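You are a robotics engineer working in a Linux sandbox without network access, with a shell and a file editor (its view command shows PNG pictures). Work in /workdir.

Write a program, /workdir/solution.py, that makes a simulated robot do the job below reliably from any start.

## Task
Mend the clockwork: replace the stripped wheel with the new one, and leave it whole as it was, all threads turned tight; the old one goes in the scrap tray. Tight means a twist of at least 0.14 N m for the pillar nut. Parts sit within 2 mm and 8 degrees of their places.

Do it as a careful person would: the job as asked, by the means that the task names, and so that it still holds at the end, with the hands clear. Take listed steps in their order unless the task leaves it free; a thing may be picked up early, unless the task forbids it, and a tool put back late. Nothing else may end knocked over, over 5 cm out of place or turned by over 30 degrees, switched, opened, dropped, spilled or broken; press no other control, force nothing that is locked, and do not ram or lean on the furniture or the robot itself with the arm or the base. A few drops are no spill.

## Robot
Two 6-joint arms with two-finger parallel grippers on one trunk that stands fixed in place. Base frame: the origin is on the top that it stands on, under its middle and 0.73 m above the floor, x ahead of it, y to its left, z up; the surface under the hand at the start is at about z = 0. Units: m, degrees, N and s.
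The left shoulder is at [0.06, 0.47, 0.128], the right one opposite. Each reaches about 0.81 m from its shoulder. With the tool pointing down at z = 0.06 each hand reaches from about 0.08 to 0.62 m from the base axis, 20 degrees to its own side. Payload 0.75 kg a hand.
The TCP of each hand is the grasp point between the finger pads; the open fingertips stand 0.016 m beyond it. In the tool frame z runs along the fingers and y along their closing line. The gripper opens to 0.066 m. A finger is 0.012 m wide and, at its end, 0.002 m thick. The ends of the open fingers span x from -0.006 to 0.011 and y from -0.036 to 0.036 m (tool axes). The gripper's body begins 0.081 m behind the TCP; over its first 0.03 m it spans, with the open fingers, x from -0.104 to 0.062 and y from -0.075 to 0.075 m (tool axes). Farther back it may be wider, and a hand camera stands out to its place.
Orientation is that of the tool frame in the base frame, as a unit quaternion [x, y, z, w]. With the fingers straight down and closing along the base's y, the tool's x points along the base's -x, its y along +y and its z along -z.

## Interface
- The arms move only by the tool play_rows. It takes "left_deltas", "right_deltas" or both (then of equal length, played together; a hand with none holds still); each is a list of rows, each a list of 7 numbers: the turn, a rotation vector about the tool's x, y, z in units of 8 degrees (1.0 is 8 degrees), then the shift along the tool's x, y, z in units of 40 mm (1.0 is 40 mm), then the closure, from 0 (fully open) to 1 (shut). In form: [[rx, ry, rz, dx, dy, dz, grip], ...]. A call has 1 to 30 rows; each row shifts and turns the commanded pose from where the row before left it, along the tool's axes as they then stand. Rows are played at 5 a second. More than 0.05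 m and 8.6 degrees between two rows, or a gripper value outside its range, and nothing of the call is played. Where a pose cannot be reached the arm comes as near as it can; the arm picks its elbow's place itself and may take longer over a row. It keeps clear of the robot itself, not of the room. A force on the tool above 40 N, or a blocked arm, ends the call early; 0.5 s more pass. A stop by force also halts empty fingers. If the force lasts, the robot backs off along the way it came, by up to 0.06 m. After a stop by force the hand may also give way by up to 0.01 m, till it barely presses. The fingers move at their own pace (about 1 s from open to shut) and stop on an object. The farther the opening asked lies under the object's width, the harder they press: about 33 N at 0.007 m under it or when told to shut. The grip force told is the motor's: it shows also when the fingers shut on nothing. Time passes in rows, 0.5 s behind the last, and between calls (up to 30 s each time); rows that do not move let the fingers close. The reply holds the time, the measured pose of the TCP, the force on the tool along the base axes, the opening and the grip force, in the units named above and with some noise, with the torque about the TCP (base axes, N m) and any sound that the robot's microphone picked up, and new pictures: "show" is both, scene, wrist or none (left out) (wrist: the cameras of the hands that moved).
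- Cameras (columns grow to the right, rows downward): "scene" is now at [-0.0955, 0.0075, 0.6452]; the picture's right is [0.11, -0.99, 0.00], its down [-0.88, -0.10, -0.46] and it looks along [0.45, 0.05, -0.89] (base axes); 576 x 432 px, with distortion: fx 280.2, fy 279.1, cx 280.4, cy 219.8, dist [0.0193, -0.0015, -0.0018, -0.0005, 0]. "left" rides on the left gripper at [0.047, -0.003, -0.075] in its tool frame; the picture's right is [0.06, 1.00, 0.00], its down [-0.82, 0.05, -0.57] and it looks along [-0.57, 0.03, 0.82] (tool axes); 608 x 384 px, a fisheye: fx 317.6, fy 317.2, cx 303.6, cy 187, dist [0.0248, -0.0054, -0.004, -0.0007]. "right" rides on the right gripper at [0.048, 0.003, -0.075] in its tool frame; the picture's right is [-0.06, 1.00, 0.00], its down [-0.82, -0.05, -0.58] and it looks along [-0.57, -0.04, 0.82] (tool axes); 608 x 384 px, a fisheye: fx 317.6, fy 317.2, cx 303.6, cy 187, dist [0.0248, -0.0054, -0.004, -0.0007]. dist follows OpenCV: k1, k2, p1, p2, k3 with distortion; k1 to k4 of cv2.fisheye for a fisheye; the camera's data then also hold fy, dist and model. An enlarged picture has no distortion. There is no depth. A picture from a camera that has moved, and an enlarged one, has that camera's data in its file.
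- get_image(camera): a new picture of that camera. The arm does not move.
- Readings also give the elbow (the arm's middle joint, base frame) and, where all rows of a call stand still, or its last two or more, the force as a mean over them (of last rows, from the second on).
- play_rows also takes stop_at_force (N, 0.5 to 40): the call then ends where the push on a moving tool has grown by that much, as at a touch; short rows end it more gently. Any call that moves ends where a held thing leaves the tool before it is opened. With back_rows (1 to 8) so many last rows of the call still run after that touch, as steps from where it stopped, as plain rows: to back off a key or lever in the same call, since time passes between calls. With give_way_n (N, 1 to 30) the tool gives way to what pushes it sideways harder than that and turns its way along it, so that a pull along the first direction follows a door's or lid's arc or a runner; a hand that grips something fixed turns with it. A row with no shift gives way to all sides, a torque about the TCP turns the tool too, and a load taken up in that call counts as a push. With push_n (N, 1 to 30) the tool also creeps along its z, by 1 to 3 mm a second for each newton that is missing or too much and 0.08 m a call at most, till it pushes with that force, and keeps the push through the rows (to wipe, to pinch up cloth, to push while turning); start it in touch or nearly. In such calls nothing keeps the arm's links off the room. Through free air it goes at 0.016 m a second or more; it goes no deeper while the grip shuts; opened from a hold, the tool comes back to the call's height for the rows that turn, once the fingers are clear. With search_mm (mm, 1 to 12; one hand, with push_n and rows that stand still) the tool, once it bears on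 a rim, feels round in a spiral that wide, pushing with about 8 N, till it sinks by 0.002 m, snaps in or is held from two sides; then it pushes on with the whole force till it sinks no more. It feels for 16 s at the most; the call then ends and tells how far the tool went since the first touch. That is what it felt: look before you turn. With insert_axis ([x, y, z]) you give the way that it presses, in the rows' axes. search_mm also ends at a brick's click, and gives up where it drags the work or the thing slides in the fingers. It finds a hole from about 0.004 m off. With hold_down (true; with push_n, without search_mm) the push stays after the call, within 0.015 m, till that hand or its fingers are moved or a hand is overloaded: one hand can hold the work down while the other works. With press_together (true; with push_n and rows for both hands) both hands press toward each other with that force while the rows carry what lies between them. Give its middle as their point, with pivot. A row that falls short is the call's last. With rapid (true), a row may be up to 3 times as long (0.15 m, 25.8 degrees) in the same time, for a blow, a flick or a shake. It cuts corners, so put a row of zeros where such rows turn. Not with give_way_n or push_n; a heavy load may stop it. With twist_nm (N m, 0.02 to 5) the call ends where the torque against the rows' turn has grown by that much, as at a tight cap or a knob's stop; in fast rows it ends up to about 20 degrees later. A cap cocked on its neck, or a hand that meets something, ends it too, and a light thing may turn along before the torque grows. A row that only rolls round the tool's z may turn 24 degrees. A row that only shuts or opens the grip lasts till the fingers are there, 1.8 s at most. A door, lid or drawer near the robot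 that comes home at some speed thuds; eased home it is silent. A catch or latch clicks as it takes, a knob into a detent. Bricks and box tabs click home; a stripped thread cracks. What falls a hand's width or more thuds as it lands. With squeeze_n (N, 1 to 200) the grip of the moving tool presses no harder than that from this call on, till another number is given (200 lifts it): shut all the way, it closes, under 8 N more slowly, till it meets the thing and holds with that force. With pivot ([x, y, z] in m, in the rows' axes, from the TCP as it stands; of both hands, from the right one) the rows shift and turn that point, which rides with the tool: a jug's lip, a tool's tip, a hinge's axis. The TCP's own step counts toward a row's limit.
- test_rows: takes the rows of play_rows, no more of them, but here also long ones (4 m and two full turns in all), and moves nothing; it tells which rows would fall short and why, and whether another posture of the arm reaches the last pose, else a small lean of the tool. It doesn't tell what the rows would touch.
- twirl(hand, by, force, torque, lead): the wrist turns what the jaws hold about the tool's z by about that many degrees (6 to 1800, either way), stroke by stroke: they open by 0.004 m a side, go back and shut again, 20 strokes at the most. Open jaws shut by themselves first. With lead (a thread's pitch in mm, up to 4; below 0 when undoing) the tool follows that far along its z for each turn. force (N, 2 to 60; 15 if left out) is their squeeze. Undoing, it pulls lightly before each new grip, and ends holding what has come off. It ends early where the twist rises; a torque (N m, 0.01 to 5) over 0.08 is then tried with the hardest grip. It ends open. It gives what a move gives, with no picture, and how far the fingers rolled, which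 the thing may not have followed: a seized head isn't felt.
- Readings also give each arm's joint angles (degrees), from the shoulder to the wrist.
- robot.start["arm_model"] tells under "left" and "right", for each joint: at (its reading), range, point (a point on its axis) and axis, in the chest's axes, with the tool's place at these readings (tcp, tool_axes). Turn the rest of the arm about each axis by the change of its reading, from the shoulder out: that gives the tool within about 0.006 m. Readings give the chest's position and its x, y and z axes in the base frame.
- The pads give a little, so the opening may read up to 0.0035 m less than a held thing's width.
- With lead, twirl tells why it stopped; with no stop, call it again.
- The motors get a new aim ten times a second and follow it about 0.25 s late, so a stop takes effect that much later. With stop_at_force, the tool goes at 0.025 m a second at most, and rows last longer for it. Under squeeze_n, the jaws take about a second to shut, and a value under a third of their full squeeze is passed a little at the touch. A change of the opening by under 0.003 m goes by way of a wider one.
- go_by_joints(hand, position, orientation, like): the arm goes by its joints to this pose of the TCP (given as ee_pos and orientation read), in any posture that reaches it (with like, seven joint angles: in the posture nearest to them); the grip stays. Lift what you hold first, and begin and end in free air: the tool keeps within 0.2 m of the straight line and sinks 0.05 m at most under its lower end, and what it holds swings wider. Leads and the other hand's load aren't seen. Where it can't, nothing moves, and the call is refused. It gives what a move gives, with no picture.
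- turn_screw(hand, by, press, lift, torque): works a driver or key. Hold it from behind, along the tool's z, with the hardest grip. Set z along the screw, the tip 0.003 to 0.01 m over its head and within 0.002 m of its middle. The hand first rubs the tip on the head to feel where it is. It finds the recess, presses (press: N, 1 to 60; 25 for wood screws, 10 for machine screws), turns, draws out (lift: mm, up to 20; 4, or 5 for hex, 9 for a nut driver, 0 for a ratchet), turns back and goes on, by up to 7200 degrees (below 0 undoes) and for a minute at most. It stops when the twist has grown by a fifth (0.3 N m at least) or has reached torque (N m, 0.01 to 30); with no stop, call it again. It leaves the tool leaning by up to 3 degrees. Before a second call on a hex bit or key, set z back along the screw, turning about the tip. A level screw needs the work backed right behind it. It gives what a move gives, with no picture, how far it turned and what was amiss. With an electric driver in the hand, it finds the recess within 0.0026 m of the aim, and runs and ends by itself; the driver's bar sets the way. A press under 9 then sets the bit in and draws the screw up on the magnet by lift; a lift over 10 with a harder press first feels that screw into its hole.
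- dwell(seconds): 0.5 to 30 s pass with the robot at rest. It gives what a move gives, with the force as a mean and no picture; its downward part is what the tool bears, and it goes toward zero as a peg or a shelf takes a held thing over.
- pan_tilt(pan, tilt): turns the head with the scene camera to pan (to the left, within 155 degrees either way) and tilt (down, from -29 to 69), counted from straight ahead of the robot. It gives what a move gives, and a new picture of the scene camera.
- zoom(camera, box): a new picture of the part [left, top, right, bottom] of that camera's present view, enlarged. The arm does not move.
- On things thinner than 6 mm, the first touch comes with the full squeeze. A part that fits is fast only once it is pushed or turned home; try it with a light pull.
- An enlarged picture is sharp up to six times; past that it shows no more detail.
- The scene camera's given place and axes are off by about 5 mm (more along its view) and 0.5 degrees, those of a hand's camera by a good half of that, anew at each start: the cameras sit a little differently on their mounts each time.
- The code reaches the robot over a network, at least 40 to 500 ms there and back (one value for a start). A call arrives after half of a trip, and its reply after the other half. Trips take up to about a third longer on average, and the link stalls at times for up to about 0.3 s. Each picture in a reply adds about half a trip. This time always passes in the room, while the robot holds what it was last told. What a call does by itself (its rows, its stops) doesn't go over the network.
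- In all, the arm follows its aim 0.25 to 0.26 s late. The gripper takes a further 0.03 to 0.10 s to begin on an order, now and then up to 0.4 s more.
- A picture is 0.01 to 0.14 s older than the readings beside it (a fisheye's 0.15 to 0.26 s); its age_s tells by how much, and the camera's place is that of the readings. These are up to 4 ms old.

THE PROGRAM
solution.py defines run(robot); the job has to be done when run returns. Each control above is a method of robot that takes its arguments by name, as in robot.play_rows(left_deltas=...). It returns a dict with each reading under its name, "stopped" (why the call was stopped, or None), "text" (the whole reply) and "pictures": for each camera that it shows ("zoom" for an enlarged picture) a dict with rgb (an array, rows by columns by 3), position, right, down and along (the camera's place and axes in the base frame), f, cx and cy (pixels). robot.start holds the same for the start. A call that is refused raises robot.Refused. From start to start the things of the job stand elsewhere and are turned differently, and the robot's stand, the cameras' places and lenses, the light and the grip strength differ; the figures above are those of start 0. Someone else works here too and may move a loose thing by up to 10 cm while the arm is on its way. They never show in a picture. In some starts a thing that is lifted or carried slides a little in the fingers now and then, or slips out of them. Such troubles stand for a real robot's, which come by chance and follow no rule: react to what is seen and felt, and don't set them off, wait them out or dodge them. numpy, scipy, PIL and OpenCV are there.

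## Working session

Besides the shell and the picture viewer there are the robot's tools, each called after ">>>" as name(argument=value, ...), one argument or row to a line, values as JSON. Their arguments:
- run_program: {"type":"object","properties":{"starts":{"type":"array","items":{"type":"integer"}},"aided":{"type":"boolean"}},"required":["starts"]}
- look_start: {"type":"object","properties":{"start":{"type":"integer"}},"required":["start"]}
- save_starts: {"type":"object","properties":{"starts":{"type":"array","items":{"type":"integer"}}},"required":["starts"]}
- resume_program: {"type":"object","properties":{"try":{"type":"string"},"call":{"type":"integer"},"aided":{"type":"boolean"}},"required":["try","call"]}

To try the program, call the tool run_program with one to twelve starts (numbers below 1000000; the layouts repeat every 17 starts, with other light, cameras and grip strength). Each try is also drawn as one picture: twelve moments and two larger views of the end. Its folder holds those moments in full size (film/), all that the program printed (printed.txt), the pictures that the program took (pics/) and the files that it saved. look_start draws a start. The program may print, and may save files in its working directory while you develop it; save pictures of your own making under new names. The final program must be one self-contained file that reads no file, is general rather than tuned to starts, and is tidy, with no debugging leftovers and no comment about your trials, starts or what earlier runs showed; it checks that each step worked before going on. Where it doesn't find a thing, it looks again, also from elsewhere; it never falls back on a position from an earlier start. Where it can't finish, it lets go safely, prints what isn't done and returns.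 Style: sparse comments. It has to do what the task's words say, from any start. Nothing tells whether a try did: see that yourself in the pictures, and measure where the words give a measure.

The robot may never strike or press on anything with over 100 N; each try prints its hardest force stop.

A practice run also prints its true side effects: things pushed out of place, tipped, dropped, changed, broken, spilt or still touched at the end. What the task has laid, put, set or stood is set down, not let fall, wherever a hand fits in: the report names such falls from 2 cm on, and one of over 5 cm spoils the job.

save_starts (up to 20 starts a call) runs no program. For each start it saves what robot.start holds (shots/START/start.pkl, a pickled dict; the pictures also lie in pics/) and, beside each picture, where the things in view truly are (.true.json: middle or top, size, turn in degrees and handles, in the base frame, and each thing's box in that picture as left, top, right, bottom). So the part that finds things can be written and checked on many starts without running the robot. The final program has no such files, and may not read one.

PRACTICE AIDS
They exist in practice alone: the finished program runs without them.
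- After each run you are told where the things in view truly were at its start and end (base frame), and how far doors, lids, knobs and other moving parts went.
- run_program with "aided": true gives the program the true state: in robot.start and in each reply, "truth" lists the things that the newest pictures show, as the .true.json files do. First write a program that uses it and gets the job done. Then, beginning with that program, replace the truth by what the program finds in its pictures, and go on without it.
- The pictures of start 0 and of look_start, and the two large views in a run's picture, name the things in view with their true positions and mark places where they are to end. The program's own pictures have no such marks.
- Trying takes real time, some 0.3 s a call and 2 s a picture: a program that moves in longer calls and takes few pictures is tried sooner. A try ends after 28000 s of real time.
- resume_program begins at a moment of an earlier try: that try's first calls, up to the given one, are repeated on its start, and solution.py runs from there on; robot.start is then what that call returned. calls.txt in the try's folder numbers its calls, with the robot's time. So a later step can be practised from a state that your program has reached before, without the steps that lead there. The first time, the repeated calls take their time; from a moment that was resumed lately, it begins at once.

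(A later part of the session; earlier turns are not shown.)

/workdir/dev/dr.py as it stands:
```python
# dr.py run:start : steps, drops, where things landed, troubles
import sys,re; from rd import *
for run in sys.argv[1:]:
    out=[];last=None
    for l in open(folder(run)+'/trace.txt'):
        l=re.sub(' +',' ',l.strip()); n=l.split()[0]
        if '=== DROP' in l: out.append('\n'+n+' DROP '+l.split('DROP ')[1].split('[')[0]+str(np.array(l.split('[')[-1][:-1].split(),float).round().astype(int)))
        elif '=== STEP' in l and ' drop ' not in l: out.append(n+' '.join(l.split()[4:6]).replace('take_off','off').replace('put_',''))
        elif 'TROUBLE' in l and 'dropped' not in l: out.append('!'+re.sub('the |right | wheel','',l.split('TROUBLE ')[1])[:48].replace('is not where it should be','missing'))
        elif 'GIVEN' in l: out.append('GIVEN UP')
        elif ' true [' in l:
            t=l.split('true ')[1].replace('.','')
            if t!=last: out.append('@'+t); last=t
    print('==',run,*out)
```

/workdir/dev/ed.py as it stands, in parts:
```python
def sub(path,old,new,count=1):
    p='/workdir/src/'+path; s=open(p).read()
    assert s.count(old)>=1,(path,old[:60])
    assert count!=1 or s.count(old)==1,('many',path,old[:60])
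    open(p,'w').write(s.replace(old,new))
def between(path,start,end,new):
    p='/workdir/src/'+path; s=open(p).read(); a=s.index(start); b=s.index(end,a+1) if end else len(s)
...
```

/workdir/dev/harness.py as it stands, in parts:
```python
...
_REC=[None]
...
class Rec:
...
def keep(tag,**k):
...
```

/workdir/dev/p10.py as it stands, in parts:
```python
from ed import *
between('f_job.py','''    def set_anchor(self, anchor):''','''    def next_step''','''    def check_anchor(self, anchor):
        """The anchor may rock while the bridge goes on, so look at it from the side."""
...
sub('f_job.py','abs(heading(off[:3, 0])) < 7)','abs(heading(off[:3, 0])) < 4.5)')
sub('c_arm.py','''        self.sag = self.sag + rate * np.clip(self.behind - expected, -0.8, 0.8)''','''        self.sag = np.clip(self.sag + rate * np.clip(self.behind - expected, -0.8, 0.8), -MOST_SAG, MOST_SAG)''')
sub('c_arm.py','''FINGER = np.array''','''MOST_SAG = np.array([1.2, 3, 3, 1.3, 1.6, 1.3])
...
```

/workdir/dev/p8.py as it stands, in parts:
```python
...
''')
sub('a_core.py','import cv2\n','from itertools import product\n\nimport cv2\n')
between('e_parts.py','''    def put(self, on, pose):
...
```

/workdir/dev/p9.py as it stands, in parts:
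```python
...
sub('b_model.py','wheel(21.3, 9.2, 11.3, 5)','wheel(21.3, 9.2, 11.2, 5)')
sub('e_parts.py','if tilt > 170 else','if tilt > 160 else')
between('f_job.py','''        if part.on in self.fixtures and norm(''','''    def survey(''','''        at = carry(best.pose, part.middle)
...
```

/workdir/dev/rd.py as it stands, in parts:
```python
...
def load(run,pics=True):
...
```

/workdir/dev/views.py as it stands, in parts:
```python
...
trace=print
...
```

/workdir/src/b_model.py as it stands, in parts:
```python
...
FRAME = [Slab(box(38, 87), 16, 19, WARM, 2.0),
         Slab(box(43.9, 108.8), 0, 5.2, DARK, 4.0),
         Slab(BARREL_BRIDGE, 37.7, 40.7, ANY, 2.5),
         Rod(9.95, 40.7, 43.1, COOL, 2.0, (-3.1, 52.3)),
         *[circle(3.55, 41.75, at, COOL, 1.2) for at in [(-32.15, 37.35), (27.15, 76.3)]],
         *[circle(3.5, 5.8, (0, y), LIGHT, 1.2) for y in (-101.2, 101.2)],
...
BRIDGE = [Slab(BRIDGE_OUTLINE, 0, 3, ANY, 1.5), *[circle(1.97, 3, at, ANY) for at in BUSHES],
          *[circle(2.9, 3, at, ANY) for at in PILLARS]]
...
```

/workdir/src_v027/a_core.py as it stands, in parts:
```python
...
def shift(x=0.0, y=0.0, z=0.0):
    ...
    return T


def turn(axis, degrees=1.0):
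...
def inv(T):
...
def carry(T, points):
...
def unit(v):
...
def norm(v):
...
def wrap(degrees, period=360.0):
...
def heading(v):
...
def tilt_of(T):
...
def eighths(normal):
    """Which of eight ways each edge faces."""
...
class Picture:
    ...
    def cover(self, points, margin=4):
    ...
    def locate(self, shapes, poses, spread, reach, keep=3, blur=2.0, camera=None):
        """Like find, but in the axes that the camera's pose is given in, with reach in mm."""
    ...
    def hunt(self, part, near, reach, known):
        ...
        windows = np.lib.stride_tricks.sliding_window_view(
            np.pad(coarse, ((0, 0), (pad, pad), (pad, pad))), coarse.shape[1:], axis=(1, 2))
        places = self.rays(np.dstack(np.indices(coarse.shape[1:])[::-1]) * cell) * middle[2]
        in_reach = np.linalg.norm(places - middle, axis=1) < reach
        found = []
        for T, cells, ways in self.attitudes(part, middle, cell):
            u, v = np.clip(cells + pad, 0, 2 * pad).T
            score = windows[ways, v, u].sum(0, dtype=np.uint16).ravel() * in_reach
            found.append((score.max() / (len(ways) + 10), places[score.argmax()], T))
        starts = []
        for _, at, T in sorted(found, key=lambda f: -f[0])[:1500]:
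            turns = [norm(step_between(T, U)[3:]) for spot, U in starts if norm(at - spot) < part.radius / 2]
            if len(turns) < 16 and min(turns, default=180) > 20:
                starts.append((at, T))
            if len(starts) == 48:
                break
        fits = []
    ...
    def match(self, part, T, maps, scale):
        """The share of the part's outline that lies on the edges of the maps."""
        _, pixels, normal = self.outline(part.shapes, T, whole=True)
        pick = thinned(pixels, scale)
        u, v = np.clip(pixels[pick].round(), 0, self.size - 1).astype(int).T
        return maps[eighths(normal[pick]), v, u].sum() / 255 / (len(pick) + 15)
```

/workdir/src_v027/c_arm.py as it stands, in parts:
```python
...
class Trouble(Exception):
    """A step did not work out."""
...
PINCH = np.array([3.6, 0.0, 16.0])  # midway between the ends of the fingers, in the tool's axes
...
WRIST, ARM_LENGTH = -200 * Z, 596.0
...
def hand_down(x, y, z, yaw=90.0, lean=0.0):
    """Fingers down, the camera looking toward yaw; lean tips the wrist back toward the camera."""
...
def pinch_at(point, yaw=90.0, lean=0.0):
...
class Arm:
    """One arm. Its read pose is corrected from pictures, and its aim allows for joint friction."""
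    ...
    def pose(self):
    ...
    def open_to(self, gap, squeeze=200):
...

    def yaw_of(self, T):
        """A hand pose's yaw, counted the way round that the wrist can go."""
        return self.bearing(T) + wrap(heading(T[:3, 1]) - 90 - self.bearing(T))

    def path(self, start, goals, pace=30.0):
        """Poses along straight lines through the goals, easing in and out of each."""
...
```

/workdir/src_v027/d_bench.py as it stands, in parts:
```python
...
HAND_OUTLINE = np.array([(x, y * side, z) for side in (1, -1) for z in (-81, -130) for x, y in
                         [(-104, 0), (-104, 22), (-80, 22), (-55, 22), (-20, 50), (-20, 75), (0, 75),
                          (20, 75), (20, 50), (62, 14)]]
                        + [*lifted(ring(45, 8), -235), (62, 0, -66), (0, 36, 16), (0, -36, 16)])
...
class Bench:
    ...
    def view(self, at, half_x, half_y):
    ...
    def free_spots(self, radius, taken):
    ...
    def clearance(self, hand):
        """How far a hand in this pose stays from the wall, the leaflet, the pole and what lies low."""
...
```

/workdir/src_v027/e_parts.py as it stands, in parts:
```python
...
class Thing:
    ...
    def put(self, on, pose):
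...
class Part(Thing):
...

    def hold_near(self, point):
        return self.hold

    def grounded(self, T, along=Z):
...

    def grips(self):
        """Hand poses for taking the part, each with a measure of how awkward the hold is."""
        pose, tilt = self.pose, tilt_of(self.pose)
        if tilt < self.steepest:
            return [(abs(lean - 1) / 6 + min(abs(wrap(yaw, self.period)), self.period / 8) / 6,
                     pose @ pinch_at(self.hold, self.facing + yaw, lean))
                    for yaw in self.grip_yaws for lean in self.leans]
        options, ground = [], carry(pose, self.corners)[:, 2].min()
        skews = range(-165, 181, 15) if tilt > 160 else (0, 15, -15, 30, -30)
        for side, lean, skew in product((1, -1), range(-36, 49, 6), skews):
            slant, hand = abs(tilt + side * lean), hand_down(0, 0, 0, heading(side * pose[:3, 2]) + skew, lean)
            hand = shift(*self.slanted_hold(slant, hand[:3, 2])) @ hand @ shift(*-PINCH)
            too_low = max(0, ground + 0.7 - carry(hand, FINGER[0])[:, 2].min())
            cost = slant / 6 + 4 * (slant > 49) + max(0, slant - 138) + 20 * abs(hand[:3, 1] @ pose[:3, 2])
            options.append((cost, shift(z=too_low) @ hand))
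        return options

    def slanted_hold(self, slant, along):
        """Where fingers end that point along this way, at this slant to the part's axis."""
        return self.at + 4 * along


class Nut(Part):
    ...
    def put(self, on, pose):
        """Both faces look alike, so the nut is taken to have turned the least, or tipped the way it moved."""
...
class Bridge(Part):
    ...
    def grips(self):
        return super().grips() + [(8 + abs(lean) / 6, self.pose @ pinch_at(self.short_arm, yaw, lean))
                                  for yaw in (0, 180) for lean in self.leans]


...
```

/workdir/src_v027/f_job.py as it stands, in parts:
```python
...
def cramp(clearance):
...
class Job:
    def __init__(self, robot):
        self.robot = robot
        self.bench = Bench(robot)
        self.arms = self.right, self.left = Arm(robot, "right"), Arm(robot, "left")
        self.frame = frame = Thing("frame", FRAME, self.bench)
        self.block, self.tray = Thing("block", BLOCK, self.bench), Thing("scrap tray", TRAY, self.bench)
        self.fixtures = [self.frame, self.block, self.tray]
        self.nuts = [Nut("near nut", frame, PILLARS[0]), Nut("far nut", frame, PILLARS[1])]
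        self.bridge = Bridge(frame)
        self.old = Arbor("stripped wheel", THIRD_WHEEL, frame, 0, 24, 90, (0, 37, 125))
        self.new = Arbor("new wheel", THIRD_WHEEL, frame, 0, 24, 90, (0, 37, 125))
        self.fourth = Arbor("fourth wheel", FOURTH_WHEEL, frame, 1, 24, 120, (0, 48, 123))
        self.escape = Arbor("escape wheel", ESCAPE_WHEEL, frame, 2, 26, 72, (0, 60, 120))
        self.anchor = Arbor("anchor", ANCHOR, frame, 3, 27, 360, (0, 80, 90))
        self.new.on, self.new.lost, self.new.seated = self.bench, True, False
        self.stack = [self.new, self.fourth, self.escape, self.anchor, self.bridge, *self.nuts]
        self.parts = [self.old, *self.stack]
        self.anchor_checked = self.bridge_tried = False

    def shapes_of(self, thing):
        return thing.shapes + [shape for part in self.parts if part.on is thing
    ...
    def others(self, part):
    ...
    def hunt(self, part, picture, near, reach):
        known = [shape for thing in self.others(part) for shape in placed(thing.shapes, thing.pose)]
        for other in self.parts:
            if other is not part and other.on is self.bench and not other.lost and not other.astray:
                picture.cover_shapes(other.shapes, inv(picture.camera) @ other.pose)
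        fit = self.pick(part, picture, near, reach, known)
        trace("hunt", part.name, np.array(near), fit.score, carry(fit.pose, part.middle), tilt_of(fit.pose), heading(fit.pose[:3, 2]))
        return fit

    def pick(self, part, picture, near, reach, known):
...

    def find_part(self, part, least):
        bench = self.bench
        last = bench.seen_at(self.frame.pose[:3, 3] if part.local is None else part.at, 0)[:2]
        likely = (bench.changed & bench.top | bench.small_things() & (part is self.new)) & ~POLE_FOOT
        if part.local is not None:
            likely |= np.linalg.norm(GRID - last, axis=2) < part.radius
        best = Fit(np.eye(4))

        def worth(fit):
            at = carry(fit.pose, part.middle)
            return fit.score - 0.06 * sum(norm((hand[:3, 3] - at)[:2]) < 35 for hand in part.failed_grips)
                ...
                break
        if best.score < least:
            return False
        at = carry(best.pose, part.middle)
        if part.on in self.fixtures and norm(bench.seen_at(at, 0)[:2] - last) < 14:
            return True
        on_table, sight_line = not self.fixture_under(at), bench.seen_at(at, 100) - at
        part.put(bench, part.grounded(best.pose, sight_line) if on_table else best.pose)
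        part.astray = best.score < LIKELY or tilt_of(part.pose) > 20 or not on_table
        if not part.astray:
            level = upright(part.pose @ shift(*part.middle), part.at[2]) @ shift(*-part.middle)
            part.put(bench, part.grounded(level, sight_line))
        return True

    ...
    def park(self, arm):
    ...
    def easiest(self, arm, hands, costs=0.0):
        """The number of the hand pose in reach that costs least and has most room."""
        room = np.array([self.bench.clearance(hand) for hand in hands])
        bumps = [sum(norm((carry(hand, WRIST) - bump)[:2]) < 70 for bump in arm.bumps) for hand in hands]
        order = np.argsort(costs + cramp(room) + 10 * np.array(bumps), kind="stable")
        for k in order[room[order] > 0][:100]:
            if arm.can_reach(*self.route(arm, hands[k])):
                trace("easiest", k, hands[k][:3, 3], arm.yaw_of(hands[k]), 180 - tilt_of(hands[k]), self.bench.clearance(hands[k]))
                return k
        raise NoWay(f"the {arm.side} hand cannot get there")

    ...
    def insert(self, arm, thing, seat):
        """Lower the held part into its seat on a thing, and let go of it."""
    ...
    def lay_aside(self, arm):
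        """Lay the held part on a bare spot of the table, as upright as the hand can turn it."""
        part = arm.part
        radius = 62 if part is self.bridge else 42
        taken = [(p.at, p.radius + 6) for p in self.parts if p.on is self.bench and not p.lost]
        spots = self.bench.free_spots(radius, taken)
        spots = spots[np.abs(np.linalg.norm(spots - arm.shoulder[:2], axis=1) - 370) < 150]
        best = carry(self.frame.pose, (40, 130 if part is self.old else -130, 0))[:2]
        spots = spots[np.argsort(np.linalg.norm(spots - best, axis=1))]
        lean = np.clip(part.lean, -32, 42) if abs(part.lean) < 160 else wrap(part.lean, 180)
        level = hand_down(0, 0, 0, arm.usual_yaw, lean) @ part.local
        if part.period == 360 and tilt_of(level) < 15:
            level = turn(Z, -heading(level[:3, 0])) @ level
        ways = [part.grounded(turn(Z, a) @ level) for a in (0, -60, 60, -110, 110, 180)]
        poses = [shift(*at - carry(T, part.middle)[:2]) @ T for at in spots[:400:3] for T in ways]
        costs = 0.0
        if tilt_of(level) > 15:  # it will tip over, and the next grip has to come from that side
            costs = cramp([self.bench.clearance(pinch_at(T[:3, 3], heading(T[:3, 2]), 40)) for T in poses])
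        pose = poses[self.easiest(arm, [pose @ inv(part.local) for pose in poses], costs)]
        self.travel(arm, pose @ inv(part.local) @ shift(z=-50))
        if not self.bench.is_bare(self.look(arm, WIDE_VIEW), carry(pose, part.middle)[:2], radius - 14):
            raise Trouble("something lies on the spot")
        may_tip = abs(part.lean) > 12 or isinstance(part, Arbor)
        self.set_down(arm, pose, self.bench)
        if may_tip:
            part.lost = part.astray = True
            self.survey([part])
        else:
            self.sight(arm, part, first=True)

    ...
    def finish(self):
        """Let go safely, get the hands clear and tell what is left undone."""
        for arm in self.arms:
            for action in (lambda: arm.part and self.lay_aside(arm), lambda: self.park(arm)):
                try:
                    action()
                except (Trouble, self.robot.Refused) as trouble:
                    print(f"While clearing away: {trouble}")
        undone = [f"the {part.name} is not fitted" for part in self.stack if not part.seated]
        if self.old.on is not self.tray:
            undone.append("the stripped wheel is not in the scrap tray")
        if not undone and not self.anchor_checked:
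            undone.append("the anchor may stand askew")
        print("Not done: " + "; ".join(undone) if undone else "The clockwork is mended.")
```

```bash
cd /workdir/dev; cat ed.py; cp /tmp/hunts.pkl /tmp/hunts_old.pkl; python3 - <<'E'
from ed import *
sub('a_core.py',"found.append((score.max() / (len(ways) + 10), places[score.argmax()], T))","found.append((part.credit(T) * score.max() / (len(ways) + 10), places[score.argmax()], T))")
sub('a_core.py',"return maps[eighths(normal[pick]), v, u].sum() / 255 / (len(pick) + 15)","return part.credit(T) * maps[eighths(normal[pick]), v, u].sum() / 255 / (len(pick) + 15)")
sub('e_parts.py','''    def hold_near(self, point):
        return self.hold
''','''    def credit(self, T):
        """How much a match counts for in this pose before the camera."""
        return 1.0

    def hold_near(self, point):
        return self.hold
''')
sub('e_parts.py','''    def hold_near(self, point):
        return min(''','''    def credit(self, T):
        """Seen edge on, it would match any straight edge."""
        return min(1.0, 0.25 + 1.5 * abs(T[:3, 2] @ unit(T[:3, 3])))

    def hold_near(self, point):
        return min(''')
E
python3 mkset.py 27:63 27:59 27:61 27:65 22:37 22:38 22:39 22:45; python3 - <<'E'
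import pickle
S=[k for k in pickle.load(open('/tmp/hunts.pkl','rb')) if k['part']=='bridge' and (k['run']!='27:63' or k['n']<290)]
print(len(S)); pickle.dump(S,open('/tmp/hunts.pkl','wb'))
E
time python3 evs.py >/dev/null; python3 evs.py 1
```

```text
def sub(path,old,new,count=1):
    p='/workdir/src/'+path; s=open(p).read()
    assert s.count(old)>=1,(path,old[:60])
    assert count!=1 or s.count(old)==1,('many',path,old[:60])
    open(p,'w').write(s.replace(old,new))
def between(path,start,end,new):
    p='/workdir/src/'+path; s=open(p).read(); a=s.index(start); b=s.index(end,a+1) if end else len(s)
    open(p,'w').write(s[:a]+new+s[b:])
393
45
  nut false [] true
  bridge false [0.19, 0.19, 0.27, 0.35] true #0:0.26(t+177|0.13) 0.42 0.72 0.71 0.67 #26:0.35(t-9|0.21) 0.57 0.77 0.66 0.76 0.61 0.79
  anchor false [] true
  wheel false [] true
HEAD 1 bad 2
  nut false [] true
  bridge false [0.24] true 0.74 0.68 0.76 0.44 0.78 0.73 0.69 0.77 0.68 0.87
  anchor false [] true
  wheel false [] true
HAND 1 bad 0
dz hand [-2 -1 -1 -1 -1 -1 -1 -1 -1  4]
real	1m38.633s
user	2m58.234s
sys	0m0.332s
```

```bash
cd /workdir/dev; python3 - <<'E'
from ed import *
# bridge back on its pillars
sub('f_job.py','''    def find_part(self, part, least):
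        bench = self.bench
''','''    def fell_back(self, bridge):
        """Brass on brass is hard to find, so a bridge that fell over its pillars is sought there first."""
        if not bridge.lost or norm((carry(inv(self.frame.pose), bridge.at) - bridge.middle)[:2]) > 10:
            return False
        picture = self.bench.view(self.frame.pose[:2, 3], 100, 135)
        frame = picture.locate(FRAME, [self.frame.pose], (8, 8, 8, 0.5, 0.5, 3), 24, 5).pose
        fit = picture.locate(BRIDGE, [frame @ shift(z=z) @ bridge.home for z in (0, 3, 6)], (0.4, 0.4, 2, 2, 2, 0.6), 1)
        trace("fell back", fit.score)
        if fit.score > 0.41:
            bridge.put(self.frame, self.frame.pose @ inv(frame) @ fit.pose)
            bridge.astray = False
        return not bridge.lost

    def find_part(self, part, least):
        if part is self.bridge and self.fell_back(part):
            return True
        bench = self.bench
''')
sub('f_job.py',"tilt_of(part.pose) > 20 or not on_table","tilt_of(part.pose) > 8 or not on_table or len(part.failed_grips) > 1")
sub('f_job.py','''        fit = self.pick(part''','''        if self.old.on is self.tray:
            picture.cover(carry(inv(picture.camera) @ self.tray.pose, self.tray.corners * (0.8, 0.8, 2)))
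        fit = self.pick(part''')
# flipping the bridge
sub('e_parts.py','''        return super().grips() + [(8 + abs(lean) / 6, self.pose @ pinch_at(self.short_arm, yaw, lean))
                                  for yaw in (0, 180) for lean in self.leans]
''','''        if tilt_of(self.pose) > 90:  # held so, it can be stood on its edge and tipped over
            return [(lean / 2, self.pose @ pinch_at(self.short_arm + 5 * Z, 0, 180 + lean))
                    for lean in range(-47, 14, 6)]
        return super().grips() + [(8 + abs(lean) / 6, self.pose @ pinch_at(self.short_arm, yaw, lean))
                                  for yaw in (0, 180) for lean in self.leans]
''')
sub('e_parts.py',"4 * (slant > 49)","8 * (slant > 49)")
sub('f_job.py','''        taken = [(p.at, p.radius + 6) for p in self.parts if p.on is self.bench and not p.lost]
        spots = self.bench.free_spots(radius, taken)
        spots = spots[np.abs(np.linalg.norm(spots - arm.shoulder[:2], axis=1) - 370) < 150]
''','''        taken = [(p.at, p.radius + 6) for p in self.parts if p.on is self.bench and not p.lost]
        spots = self.bench.free_spots(radius, taken + self.bad_spots)
        spots = spots[np.abs(np.linalg.norm(spots - arm.shoulder[:2], axis=1) - 370) < 150]
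''')
sub('f_job.py','''        lean = np.clip(part.lean, -32, 42) if abs(part.lean) < 160 else wrap(part.lean, 180)
''','''        most, hopeless = (66, 150) if part is self.bridge else (42, 160)
        lean = np.clip(part.lean, -32, most) if abs(part.lean) < hopeless else wrap(part.lean, 180)
''')
sub('f_job.py','''        costs = 0.0
        if tilt_of(level) > 15:  # it will tip over, and the next grip has to come from that side
            costs = cramp([self.bench.clearance(pinch_at(T[:3, 3], heading(T[:3, 2]), 40)) for T in poses])
''','''        costs = 0.0
        if tilt_of(level) > 15:  # it will not lie upright, so leave room for a leaning grip
            grips = [pinch_at(carry(T, part.middle) * (1, 1, 0), heading(-part.wrist_side(T)), 36) for T in poses]
            costs = cramp([self.bench.clearance(hand) for hand in grips]) + [arm.strain(hand) for hand in grips]
''')
sub('f_job.py','''            raise Trouble("something lies on the spot")
''','''            self.bad_spots.append((carry(pose, part.middle), 0))
            raise Trouble("something lies on the spot")
''')
sub('f_job.py','''        self.anchor_checked = self.bridge_tried = False
''','''        self.anchor_checked = self.bridge_tried = False
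        self.bad_spots = []
''')
sub('e_parts.py','''    def slanted_hold(self, slant, along):
        """Where''','''    def wrist_side(self, T):
        """The way that the wrist has to lean in order to right the part from this pose."""
        return T[:3, 2]

    def slanted_hold(self, slant, along):
        """Where''')
sub('e_parts.py','''    def grips(self):
        if tilt_of(self.pose) > 90''','''    def wrist_side(self, T):
        return -T[:3, 0]

    def grips(self):
        if tilt_of(self.pose) > 90''')
sub('c_arm.py','''    def yaw_of(self, T):''','''    def strain(self, T):
        """How awkward it is to point the fingers back toward the shoulder as far as in this pose."""
        return 15 * max(0, -T[:2, 2] @ unit(T[:2, 3] - self.shoulder[:2]) - 0.25)

    def yaw_of(self, T):''')
sub('f_job.py','''        order = np.argsort(costs + cramp(room) + 10 * np.array(bumps), kind="stable")
''','''        order = np.argsort(costs + cramp(room) + [arm.strain(hand) for hand in hands] + 10 * np.array(bumps),
                           kind="stable")
''')
sub('f_job.py',"for action in (lambda: arm.part and self.lay_aside(arm), lambda: self.park(arm)):","for action in 3 * [lambda: arm.part and self.lay_aside(arm)] + [lambda: self.park(arm)]:")
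E
python3 - <<'E'
import sys; sys.path.insert(0,'/workdir/dev')
from views import *
class B: pose=np.eye(4)
b=Bridge(B); b.local=b.grounded(turn(X,180))
for c,h in b.grips():
    b2=Bridge(B); b2.local=inv(h)@b.pose
    lv=hand_down(0,0,0,0,66)@b2.local; lv=b2.grounded(lv); H=lv@inv(b2.local)
    print(c,round(180-tilt_of(h)),heading(h[:3,1])-90,carry(h,PINCH).round(1),'wrist',carry(h,WRIST).round(),'low',carry(h,HAND_OUTLINE)[:-2,2].min().round(),'lean',round(b2.lean),'tilt',round(tilt_of(lv)),'pinch z',carry(H,PINCH)[2].round(),carry(H,HAND_OUTLINE)[:-2,2].min().round())
E
```

```text
-23.5 47 -180.0 [-20.5   1.7  -1. ] wrist [-181.    2.  144.] low -14.0 lean 133 tilt 67 pinch z 36.0 16.0
-20.5 41 -180.0 [-20.5   1.7  -1. ] wrist [-165.    2.  160.] low 2.0 lean 139 tilt 73 pinch z 37.0 17.0
-17.5 35 -180.0 [-20.5   1.7  -1. ] wrist [-147.    2.  174.] low 17.0 lean 145 tilt 79 pinch z 38.0 18.0
-14.5 29 -180.0 [-20.5   1.7  -1. ] wrist [-128.    2.  186.] low 32.0 lean 151 tilt 85 pinch z 38.0 18.0
-11.5 23 -180.0 [-20.5   1.7  -1. ] wrist [-108.    2.  196.] low 46.0 lean 157 tilt 91 pinch z 38.0 18.0
-8.5 17 -180.0 [-20.5   1.7  -1. ] wrist [-87.   2. 205.] low 60.0 lean 163 tilt 97 pinch z 37.0 17.0
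-5.5 11 -180.0 [-20.5   1.7  -1. ] wrist [-65.   2. 210.] low 74.0 lean 169 tilt 103 pinch z 36.0 16.0
-2.5 5 -180.0 [-20.5   1.7  -1. ] wrist [-43.   2. 214.] low 86.0 lean 175 tilt 109 pinch z 35.0 15.0
0.5 1 -180.0 [-20.5   1.7  -1. ] wrist [-20.   2. 215.] low 80.0 lean -179 tilt 115 pinch z 34.0 14.0
3.5 7 -180.0 [-20.5   1.7  -1. ] wrist [  2.   2. 214.] low 73.0 lean -173 tilt 121 pinch z 32.0 12.0
6.5 13 -180.0 [-20.5   1.7  -1. ] wrist [ 25.   2. 210.] low 66.0 lean -167 tilt 127 pinch z 29.0 9.0
```

```bash
cd /workdir/dev; python3 - <<'E'
from ed import *
sub('e_parts.py','''            return [(lean / 2, self.pose @ pinch_at(self.short_arm + 5 * Z, 0, 180 + lean))
                    for lean in range(-47, 14, 6)]
''','''            return [(20 * (lean > 145), self.pose @ pinch_at(self.short_arm + 5 * Z, 0, lean))
                    for lean in (145, 165, 180, 195, 210)]
''')
sub('e_parts.py','# held so, it can','# with the first of these it can')
sub('f_job.py','''        most, hopeless = (66, 150) if part is self.bridge else (42, 160)
        lean = np.clip(part.lean, -32, most) if abs(part.lean) < hopeless else wrap(part.lean, 180)
''','''        most = 66 if part is self.bridge else 42
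        lean = np.clip(part.lean, -32, most) if abs(part.lean) < 156 else wrap(part.lean, 180)
''')
sub('f_job.py','''        room = np.array([self.bench.clearance(hand) for hand in hands])
        bumps = [sum(norm((carry(hand, WRIST) - bump)[:2]) < 70 for bump in arm.bumps) for hand in hands]
        order = np.argsort(costs + cramp(room) + [arm.strain(hand) for hand in hands] + 10 * np.array(bumps),
                           kind="stable")
''','''        room = np.array([min(map(self.bench.clearance, (hand, hand @ shift(z=-45)))) for hand in hands])
        order = np.argsort(costs + cramp(room) + [arm.strain(hand) for hand in hands], kind="stable")
''')
between('c_arm.py','    def strain(','    def yaw_of','''    def strain(self, T):
        """How awkward a pose is for pointing back at the shoulder, or for lying where a move was blocked."""
        backward = -T[:2, 2] @ unit(T[:2, 3] - self.shoulder[:2])
        return 15 * max(0, backward - 0.25) + sum(10 * (norm((carry(T, WRIST) - at)[:2]) < 70) for at in self.bumps)

''')
E
cat > e24.py <<'E'
_run=run
_D=dict(due=None,rows=0,rng=None,job=None,phase='start',armed=False,cyc=0)
_grasp=Job.grasp
def _g(s,arm,part):
    was=part.astray; _grasp(s,arm,part); _D.update(job=s,rows=0,due=None)
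    if _D['armed'] and not was and (part is s.bridge)==(_D['phase']!='nut') and not isinstance(part,Arbor):
        _D['armed']=False; _D['due']=_D['rng'].integers(*((5,32) if _D['phase']=='away' else (16,52)))
Job.grasp=_g
_play=Arm.play
def _p(s,aims,**o):
    if s.part and _D['due'] is not None:
        left=_D['due']-_D['rows']; _D['rows']+=len(aims)
        if left<len(aims) or s.grip<1:
            s.grip=1.0
            if left>0: _play(s,aims[:left],**o)
            _D['due']=None; part=s.part
            trace('=== DROP',part.name,part.at,carry(inv(_D['job'].frame.pose),part.at))
            s.open_to(s.gap+9); s.open_to(0)
            raise Trouble('dropped')
    return _play(s,aims,**o)
Arm.play=_p
_pick=Job.pick
def _pk2(s,part,picture,near,reach,known):
    key={'near nut':'pillar nut','far nut':'pillar nut','bridge':'train bridge','anchor':'blue anchor'}.get(part.name,part.name)
    ts=[t for t in _REC[0].truth or [] if t['name']==key and 'centre' in t]
    if 'nut' in key:
        other=[n for n in s.nuts if n is not part][0]
        ts=[t for t in sorted(ts,key=lambda t:-norm(np.array(t['centre'])*1e3-other.at)) if norm(np.array(t['centre'])*1e3-other.at)>10]
    t=ts[0] if ts else None
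    keep('hunt',part=part.name,near=np.array(near),reach=reach,camera=picture.camera,covered=np.packbits(picture.covered>0),known=[(x.name,x.pose) for x in s.others(part)],true=t,believed=None if part.local is None else part.pose)
    if t: trace('   true',np.array(t['centre'])*1e3,t['tilt'])
    return _pick(s,part,picture,near,reach,known)
Job.pick=_pk2
def run(robot):
    _D['rng']=np.random.default_rng(int(abs(robot.start['left_ee_pos'][0])*1e5))
    _run(Rec(robot))
_ns=Job.next_step
class _Again(Exception): pass
def _next(s):
    if _REC[0].n>1150: return None
    ph=_D['phase']
    def go(p):
        trace('=== PHASE',p); _D.update(phase=p,armed=True); s.bridge_tried=False; raise _Again()
    if ph in('start','away'):
        st=_ns(s)
        if ph=='start' and st[1] is s.bridge: go('away')
        if st==(s.take_off,s.anchor) and not s.bridge.astray: go('back')
        return st
    old,stack=s.old,s.stack
    s.stack=[old]+stack[1:]; s.old=type('F',(),dict(on=s.tray))()
    try: st=_ns(s)
    finally: s.old,s.stack=old,stack
    if st[0]==s.put_back and isinstance(st[1],Nut):
        if ph=='back':
            _D['cyc']+=1
            go('nut' if _D['cyc']%2 else 'away')
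        if not _D['armed']: go('away')
        return s.put_back,s.nuts[_D['rng'].integers(2)]
    return st
Job.next_step=_next
_work=Job.work
def _w(s):
    while True:
        try: return _work(s)
        except _Again:
            rec=Job.recover
            def once(s,t): Job.recover=rec
            Job.recover=once
Job.work=_w
E
./mk.sh e24; python3 replay.py 23:41 130; tail -3 /tmp/rp/trace.txt | cut -c1-200
```

```text
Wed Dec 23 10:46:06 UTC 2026
[127]   TEXT test_rows ['every row is in reach'] None
[128]   TEXT test_rows ['every row is in reach'] None
[128] stroke ends [-82, 242]
```

>>> run_program(
  starts=[68,72,75,80],
  aided=true,
)

```text
start 68: the program ran to its end; ended at 1940 s after 1176 calls; force stops 0; side effects: none; picture: runs/028_start68/film.png
truly, at the start (base frame, m): new wheel middle [0.069, -0.167, 0.021], turned 124.0 degrees; fourth wheel middle [0.18, -0.056, 0.04], turned -90.0 degrees; escape wheel middle [0.172, -0.074, 0.04], turned -90.0 degrees; blue anchor middle [0.173, -0.089, 0.04], turned -90.0 degrees; train bridge middle [0.163, -0.074, 0.057], turned -90.0 degrees; pillar nut middle [0.145, -0.037, 0.063], turned -90.0 degrees; pillar nut middle [0.179, -0.111, 0.063], turned -90.0 degrees; stripped wheel middle [0.171, -0.035, 0.04], turned -90.0 degrees; scrap tray top [0.112, 0.3, 0.004], turned -78.0 degrees; brass frame middle [0.171, -0.035, 0.043], turned -90.0 degrees; leaflet middle [0.322, 0.302, 0.133], turned -88.0 degrees; bridge rest middle [0.103, 0.173, 0.007], turned -64.0 degrees; arbor block middle [0.184, -0.324, 0.009], turned -68.0 degrees; scrap tray middle [0.112, 0.3, 0.011], turned -78.0 degrees
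truly, at the end (base frame, m): new wheel middle [0.069, -0.167, 0.021], turned 124.0 degrees; fourth wheel middle [0.18, -0.056, 0.04], turned -89.0 degrees; escape wheel middle [0.171, -0.074, 0.04], turned -90.0 degrees; blue anchor middle [0.173, -0.089, 0.04], turned -89.0 degrees; train bridge middle [0.163, -0.074, 0.057], turned -90.0 degrees; pillar nut middle [0.258, -0.147, 0.005], turned -24.0 degrees; pillar nut middle [0.21, -0.189, 0.005], turned -155.0 degrees; stripped wheel middle [0.171, -0.035, 0.04], turned -90.0 degrees; scrap tray top [0.112, 0.3, 0.004], turned -78.0 degrees; leaflet middle [0.322, 0.302, 0.133], turned -88.0 degrees; scrap tray middle [0.112, 0.3, 0.011], turned -78.0 degrees; arbor block middle [0.184, -0.324, 0.009], turned -68.0 degrees; bridge rest middle [0.103, 0.173, 0.007], turned -64.0 degrees; brass frame middle [0.171, -0.035, 0.043], turned -90.0 degrees
Not done: the new wheel is not fitted; the bridge is not fitted; the near nut is not fitted; the far nut is not fitted; the stripped wheel is not in the scrap tray

start 72: the program ran to its end; ended at 1737 s after 1152 calls; force stops 0; side effects: none; picture: runs/028_start72/film.png
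truly, at the start (base frame, m): new wheel middle [0.28, -0.068, 0.021], turned 32.0 degrees; fourth wheel middle [0.18, -0.106, 0.04], turned -90.0 degrees; escape wheel middle [0.172, -0.124, 0.04], turned -90.0 degrees; blue anchor middle [0.173, -0.139, 0.04], turned -90.0 degrees; train bridge middle [0.163, -0.124, 0.057], turned -90.0 degrees; pillar nut middle [0.145, -0.087, 0.063], turned -90.0 degrees; pillar nut middle [0.179, -0.161, 0.063], turned -90.0 degrees; stripped wheel middle [0.171, -0.085, 0.04], turned -90.0 degrees; scrap tray top [0.133, 0.241, 0.004], turned -87.0 degrees; brass frame middle [0.171, -0.085, 0.043], turned -90.0 degrees; bridge rest middle [0.157, 0.074, 0.007], turned -71.0 degrees; arbor block middle [0.146, -0.303, 0.009], turned -117.0 degrees; leaflet middle [0.346, 0.264, 0.133], turned -91.0 degrees; scrap tray middle [0.133, 0.241, 0.011], turned -87.0 degrees
truly, at the end (base frame, m): new wheel middle [0.28, -0.068, 0.021], turned 32.0 degrees; fourth wheel middle [0.18, -0.107, 0.04], turned -88.0 degrees; escape wheel middle [0.171, -0.124, 0.04], turned -90.0 degrees; blue anchor middle [0.173, -0.139, 0.04], turned -89.0 degrees; train bridge middle [0.323, -0.235, 0.002], turned -91.0 degrees; pillar nut middle [0.275, -0.166, 0.005], turned -20.0 degrees; pillar nut middle [0.242, -0.228, 0.005], turned -2.0 degrees; stripped wheel middle [0.171, -0.085, 0.04], turned -90.0 degrees; scrap tray top [0.133, 0.241, 0.004], turned -87.0 degrees; arbor block middle [0.146, -0.303, 0.009], turned -117.0 degrees; leaflet middle [0.346, 0.264, 0.133], turned -91.0 degrees; scrap tray middle [0.133, 0.241, 0.011], turned -87.0 degrees; brass frame middle [0.171, -0.085, 0.043], turned -90.0 degrees; bridge rest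 middle [0.157, 0.074, 0.007], turned -71.0 degrees
Not done: the new wheel is not fitted; the bridge is not fitted; the near nut is not fitted; the far nut is not fitted; the stripped wheel is not in the scrap tray

start 75: the program ran to its end; ended at 1459 s after 932 calls; force stops 0; side effects: t frame was pushed out of place; picture: runs/028_start75/film.png
truly, at the start (base frame, m): new wheel middle [0.167, -0.152, 0.021], turned -49.0 degrees; fourth wheel middle [0.18, 0.044, 0.04], turned -90.0 degrees; escape wheel middle [0.172, 0.026, 0.04], turned -90.0 degrees; blue anchor middle [0.173, 0.011, 0.04], turned -90.0 degrees; train bridge middle [0.163, 0.026, 0.057], turned -90.0 degrees; pillar nut middle [0.145, 0.063, 0.063], turned -90.0 degrees; pillar nut middle [0.179, -0.011, 0.063], turned -90.0 degrees; stripped wheel middle [0.171, 0.065, 0.04], turned -90.0 degrees; scrap tray top [0.076, 0.292, 0.004], turned -98.0 degrees; brass frame middle [0.171, 0.065, 0.043], turned -90.0 degrees; leaflet middle [0.335, 0.347, 0.133], turned -88.0 degrees; scrap tray middle [0.076, 0.292, 0.011], turned -98.0 degrees; bridge rest middle [0.055, 0.163, 0.007], turned -121.0 degrees; arbor block middle [0.031, -0.171, 0.009], turned -85.0 degrees
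truly, at the end (base frame, m): new wheel middle [0.246, -0.207, 0.017], turned -76.0 degrees; fourth wheel middle [0.188, -0.084, 0.035], turned -80.0 degrees; escape wheel middle [0.188, -0.103, 0.032], turned -62.0 degrees; blue anchor middle [0.195, -0.116, 0.03], turned -61.0 degrees; train bridge middle [0.273, -0.087, 0.002], turned 97.0 degrees; pillar nut middle [0.241, 0.055, 0.005], turned 135.0 degrees; pillar nut middle [0.224, -0.083, 0.005], turned -24.0 degrees; stripped wheel middle [0.171, -0.069, 0.038], turned -65.0 degrees; scrap tray top [0.076, 0.292, 0.004], turned -98.0 degrees; scrap tray middle [0.076, 0.292, 0.011], turned -98.0 degrees; leaflet middle [0.335, 0.347, 0.133], turned -88.0 degrees; bridge rest middle [0.055, 0.163, 0.007], turned -121.0 degrees; arbor block middle [0.031, -0.171, 0.009], turned -85.0 degrees; brass frame middle [0.171, -0.069, 0.04], turned -65.0 degrees
Giving up: the block is not where it should be
While clearing away: the new wheel does not get down to the table
Not done: the new wheel is not fitted; the anchor is not fitted; the bridge is not fitted; the near nut is not fitted; the far nut is not fitted; the stripped wheel is not in the scrap tray

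start 80: the program ran to its end; ended at 634 s after 387 calls; force stops 1, the hardest at 40 N; side effects: none; picture: runs/028_start80/film.png
truly, at the start (base frame, m): new wheel middle [0.084, -0.022, 0.021], turned -6.0 degrees; fourth wheel middle [0.18, 0.044, 0.04], turned -90.0 degrees; escape wheel middle [0.172, 0.026, 0.04], turned -90.0 degrees; blue anchor middle [0.173, 0.011, 0.04], turned -90.0 degrees; train bridge middle [0.163, 0.026, 0.057], turned -90.0 degrees; pillar nut middle [0.145, 0.063, 0.063], turned -90.0 degrees; pillar nut middle [0.179, -0.011, 0.063], turned -90.0 degrees; stripped wheel middle [0.171, 0.065, 0.04], turned -90.0 degrees; scrap tray top [0.062, 0.27, 0.004], turned -63.0 degrees; leaflet middle [0.327, 0.407, 0.133], turned -87.0 degrees; bridge rest middle [0.173, 0.25, 0.007], turned -95.0 degrees; scrap tray middle [0.062, 0.27, 0.011], turned -63.0 degrees; brass frame middle [0.171, 0.065, 0.043], turned -90.0 degrees
truly, at the end (base frame, m): new wheel middle [0.084, -0.022, 0.021], turned -6.0 degrees; fourth wheel middle [0.181, 0.044, 0.04], turned -92.0 degrees; escape wheel middle [0.172, 0.026, 0.04], turned -90.0 degrees; blue anchor middle [0.173, 0.012, 0.04], turned -89.0 degrees; train bridge middle [0.287, 0.014, 0.002], turned -89.0 degrees; pillar nut middle [0.266, -0.066, 0.005], turned -22.0 degrees; pillar nut middle [0.207, -0.085, 0.005], turned -22.0 degrees; stripped wheel middle [0.171, 0.065, 0.04], turned -91.0 degrees; scrap tray top [0.062, 0.27, 0.004], turned -63.0 degrees; brass frame middle [0.171, 0.065, 0.043], turned -90.0 degrees; bridge rest middle [0.173, 0.25, 0.007], turned -95.0 degrees; arbor block middle [0.082, -0.205, 0.009], turned -61.0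 degrees; scrap tray middle [0.062, 0.27, 0.011], turned -63.0 degrees; leaflet middle [0.327, 0.407, 0.133], turned -87.0 degrees
Giving up: the right arm is at the end of its reach
While clearing away: the right arm is at the end of its reach
While clearing away: stopped in row 12 (left hand): the force on the tool passed its limit at 40 N (the readings are from after the stop) (hand on the other arm); the commanded pose is now the measured one
Not done: the new wheel is not fitted; the bridge is not fitted; the near nut is not fitted; the far nut is not fitted; the stripped wheel is not in the scrap tray
```

```bash
cd /workdir/dev; python3 dr.py 28:68 28:72 28:75 28:80 | cut -c1-900
```

```text
== 28:68 @[ 69 -167 21] 0 [15]off far [86]away far [101]off near [172]away near [187]off bridge 
[203] DROP bridge [ -8 -38  77] [214]off bridge [236]away bridge [250]back bridge 
[272] DROP bridge [ -8 -39  80] [283]off bridge [303]away bridge [318]check_train bridge !new missing [338]back bridge [383]back near 
[402] DROP near nut [-26   0  95] @[145 -37 68] 0 [429]take near [451]away near [466]off bridge 
[482] DROP bridge [ -8 -39  62] [493]off bridge [512]away bridge [526]back bridge 
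[548] DROP bridge [ 109 -195   84] @[ 281 -231 2] 0 [558]check_train bridge !new missing @[ 69 -167 21] 0 [578]back bridge [621]off bridge 
[637] DROP bridge [ -8 -39  67] [648]off bridge [668]away bridge [683]back bridge 
[707] DROP bridge [ -8 -36  77] [718]off bridge [740]away bridge [754]check_train bridge !new missing [774]back bridge [815]back far 
[834] DROP far nut [  7 -76  86] @[ 179 -111 68] 0 [848]take far [869]away far [885]off bridge 
[901] DROP bridge [ -8 -40  74] [912]off bridge [931]away bridge [945]back bridge 
[966] DROP bridge [  66 -139   92] @[ 235 -177 6] 10 [976]take bridge [1002]away bridge [1016]check_train bridge !new missing @[ 69 -167 21] 0 [1036]back bridge [1077]off bridge 
[1093] DROP bridge [ -7 -38  87] [1104]off bridge [1124]away bridge [1138]back bridge 
[1165] DROP bridge [ -8 -38  75]
== 28:72 @[280 -68 21] 0 [16]off far [93]away far [107]off near [193]away near [209]off bridge [229]away bridge 
[230] DROP bridge [ -9 -41  89] @[ 167 -123 64] 13 [243]take bridge [269]away bridge [282]back bridge 
[311] DROP bridge [ -8 -40  73] [322]off bridge [341]away bridge [356]check_train bridge !new missing @[280 -68 21] 0 [376]back bridge [418]back far 
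[440] DROP far nut [  8 -75  85] @[ 179 -161 68] 0 [450]take far [471]away far [486]off bridge 
[504] DROP bridge [ -9 -40  76] [515]off bridge [537]away bridge [553]back bridge 
[573] DROP bridge [  50 -122   90] @[ 278 -193 8] 164 [583]take bridge [609]away bridge @[ 298 -330 2] 0 [626]check_train bridge !new missing @[280 -68 21] 0 [646]back bridge [685]off bridge [704]away bridge 
[706] DROP bridge [-105 -116   87] @[ 60 -205 2] 0 [716]back bridge 
[746] DROP bridge [ -8 -38  69] [757]off bridge [779]away bridge @[ 305 -295 2] 0 [797]check_train bridge !new missing @[280 -68 21] 0 [817]back bridge [859]back far 
[882] DROP far nut [ 11 -80 102] @[ 242 -228 5] 0 [894]off bridge 
[909] DROP bridge [ -8 -39  63] [920]off bridge [940]away bridge [955]back bridge 
[976] DROP bridge [  5 -51  92] @[ 207 -128 22] 32 [986]take bridge [1011]away bridge @[ 327 -264 2] 0 [1031]check_train bridge !new missing @[280 -68 21] 0 [1051]back bridge !stopped in row 3 (hand): held thing left tool; c @[ 211 -121 19] 27 [1091]take bridge [1117]away bridge [1132]check_train bridge !new missing @[280 -68 21] 0
== 28:75 @[ 167 -152 21] 0 [17]off far [96]away far [112]off near [202]away near !stopped in row 6 (hand): held thing left tool; c @[235 59 5] 0 [213]off bridge 
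[237] DROP bridge [ -8 -39  65] [248]off bridge [272]away bridge [290]back bridge 
[318] DROP bridge [ -8 -39  78] [329]off bridge [349]away bridge [366]check_train bridge !new missing @[ 167 -152 21] 0 [386]back bridge [465]back far 
[485] DROP far nut [  8 -76  91] @[179 -11 68] 0 [497]take far [521]away far [537]off bridge 
[560] DROP bridge [ -8 -39  70] [571]off bridge [593]away bridge @[ 264 -145 2] 0 [614]back bridge 
[637] DROP bridge [  21 -119   92] @[273 -87 2] 0 [648]check_train bridge !new missing @[ 174 -178 17] 37 [669]take new [694]away new !block missing [705]away new !block missing [716]away new !block missing [727]away new !block missing [738]away new !block missing [749]away new !block missing [760]away new !block missing [782]away new !something is in way of hand [803]away new !something is in way of hand [824]away new !block missing [835]away new !block missing [846]away new !block missing [857]away new !block missing [868]away new !block missing @[ 246 -207 17] 38
== 28:80 @[ 84 -22 21] 0 [14]off far [88]away far [105]off near [186]away near [204]off bridge 
[222] DROP bridge [ -8 -39  78] [233]off bridge [257]away bridge [271]back bridge 
[297] DROP bridge [ -8 -38  90] @[168 28 69] 22 [311]take bridge [350]away bridge [363]check_train bridge !arm is at end of its reach !arm is at end of its reach !arm is at end of its reach !arm is at end of its reach !arm is at end of its reach !arm is at end of its reach !arm is at end of its reach !arm is at end of its reach !arm is at end of its reach !arm is at end of its reach !arm is at end of its reach !arm is at end of its reach !arm is at end of its reach !arm is at end of its reach !arm is at end of its reach
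```

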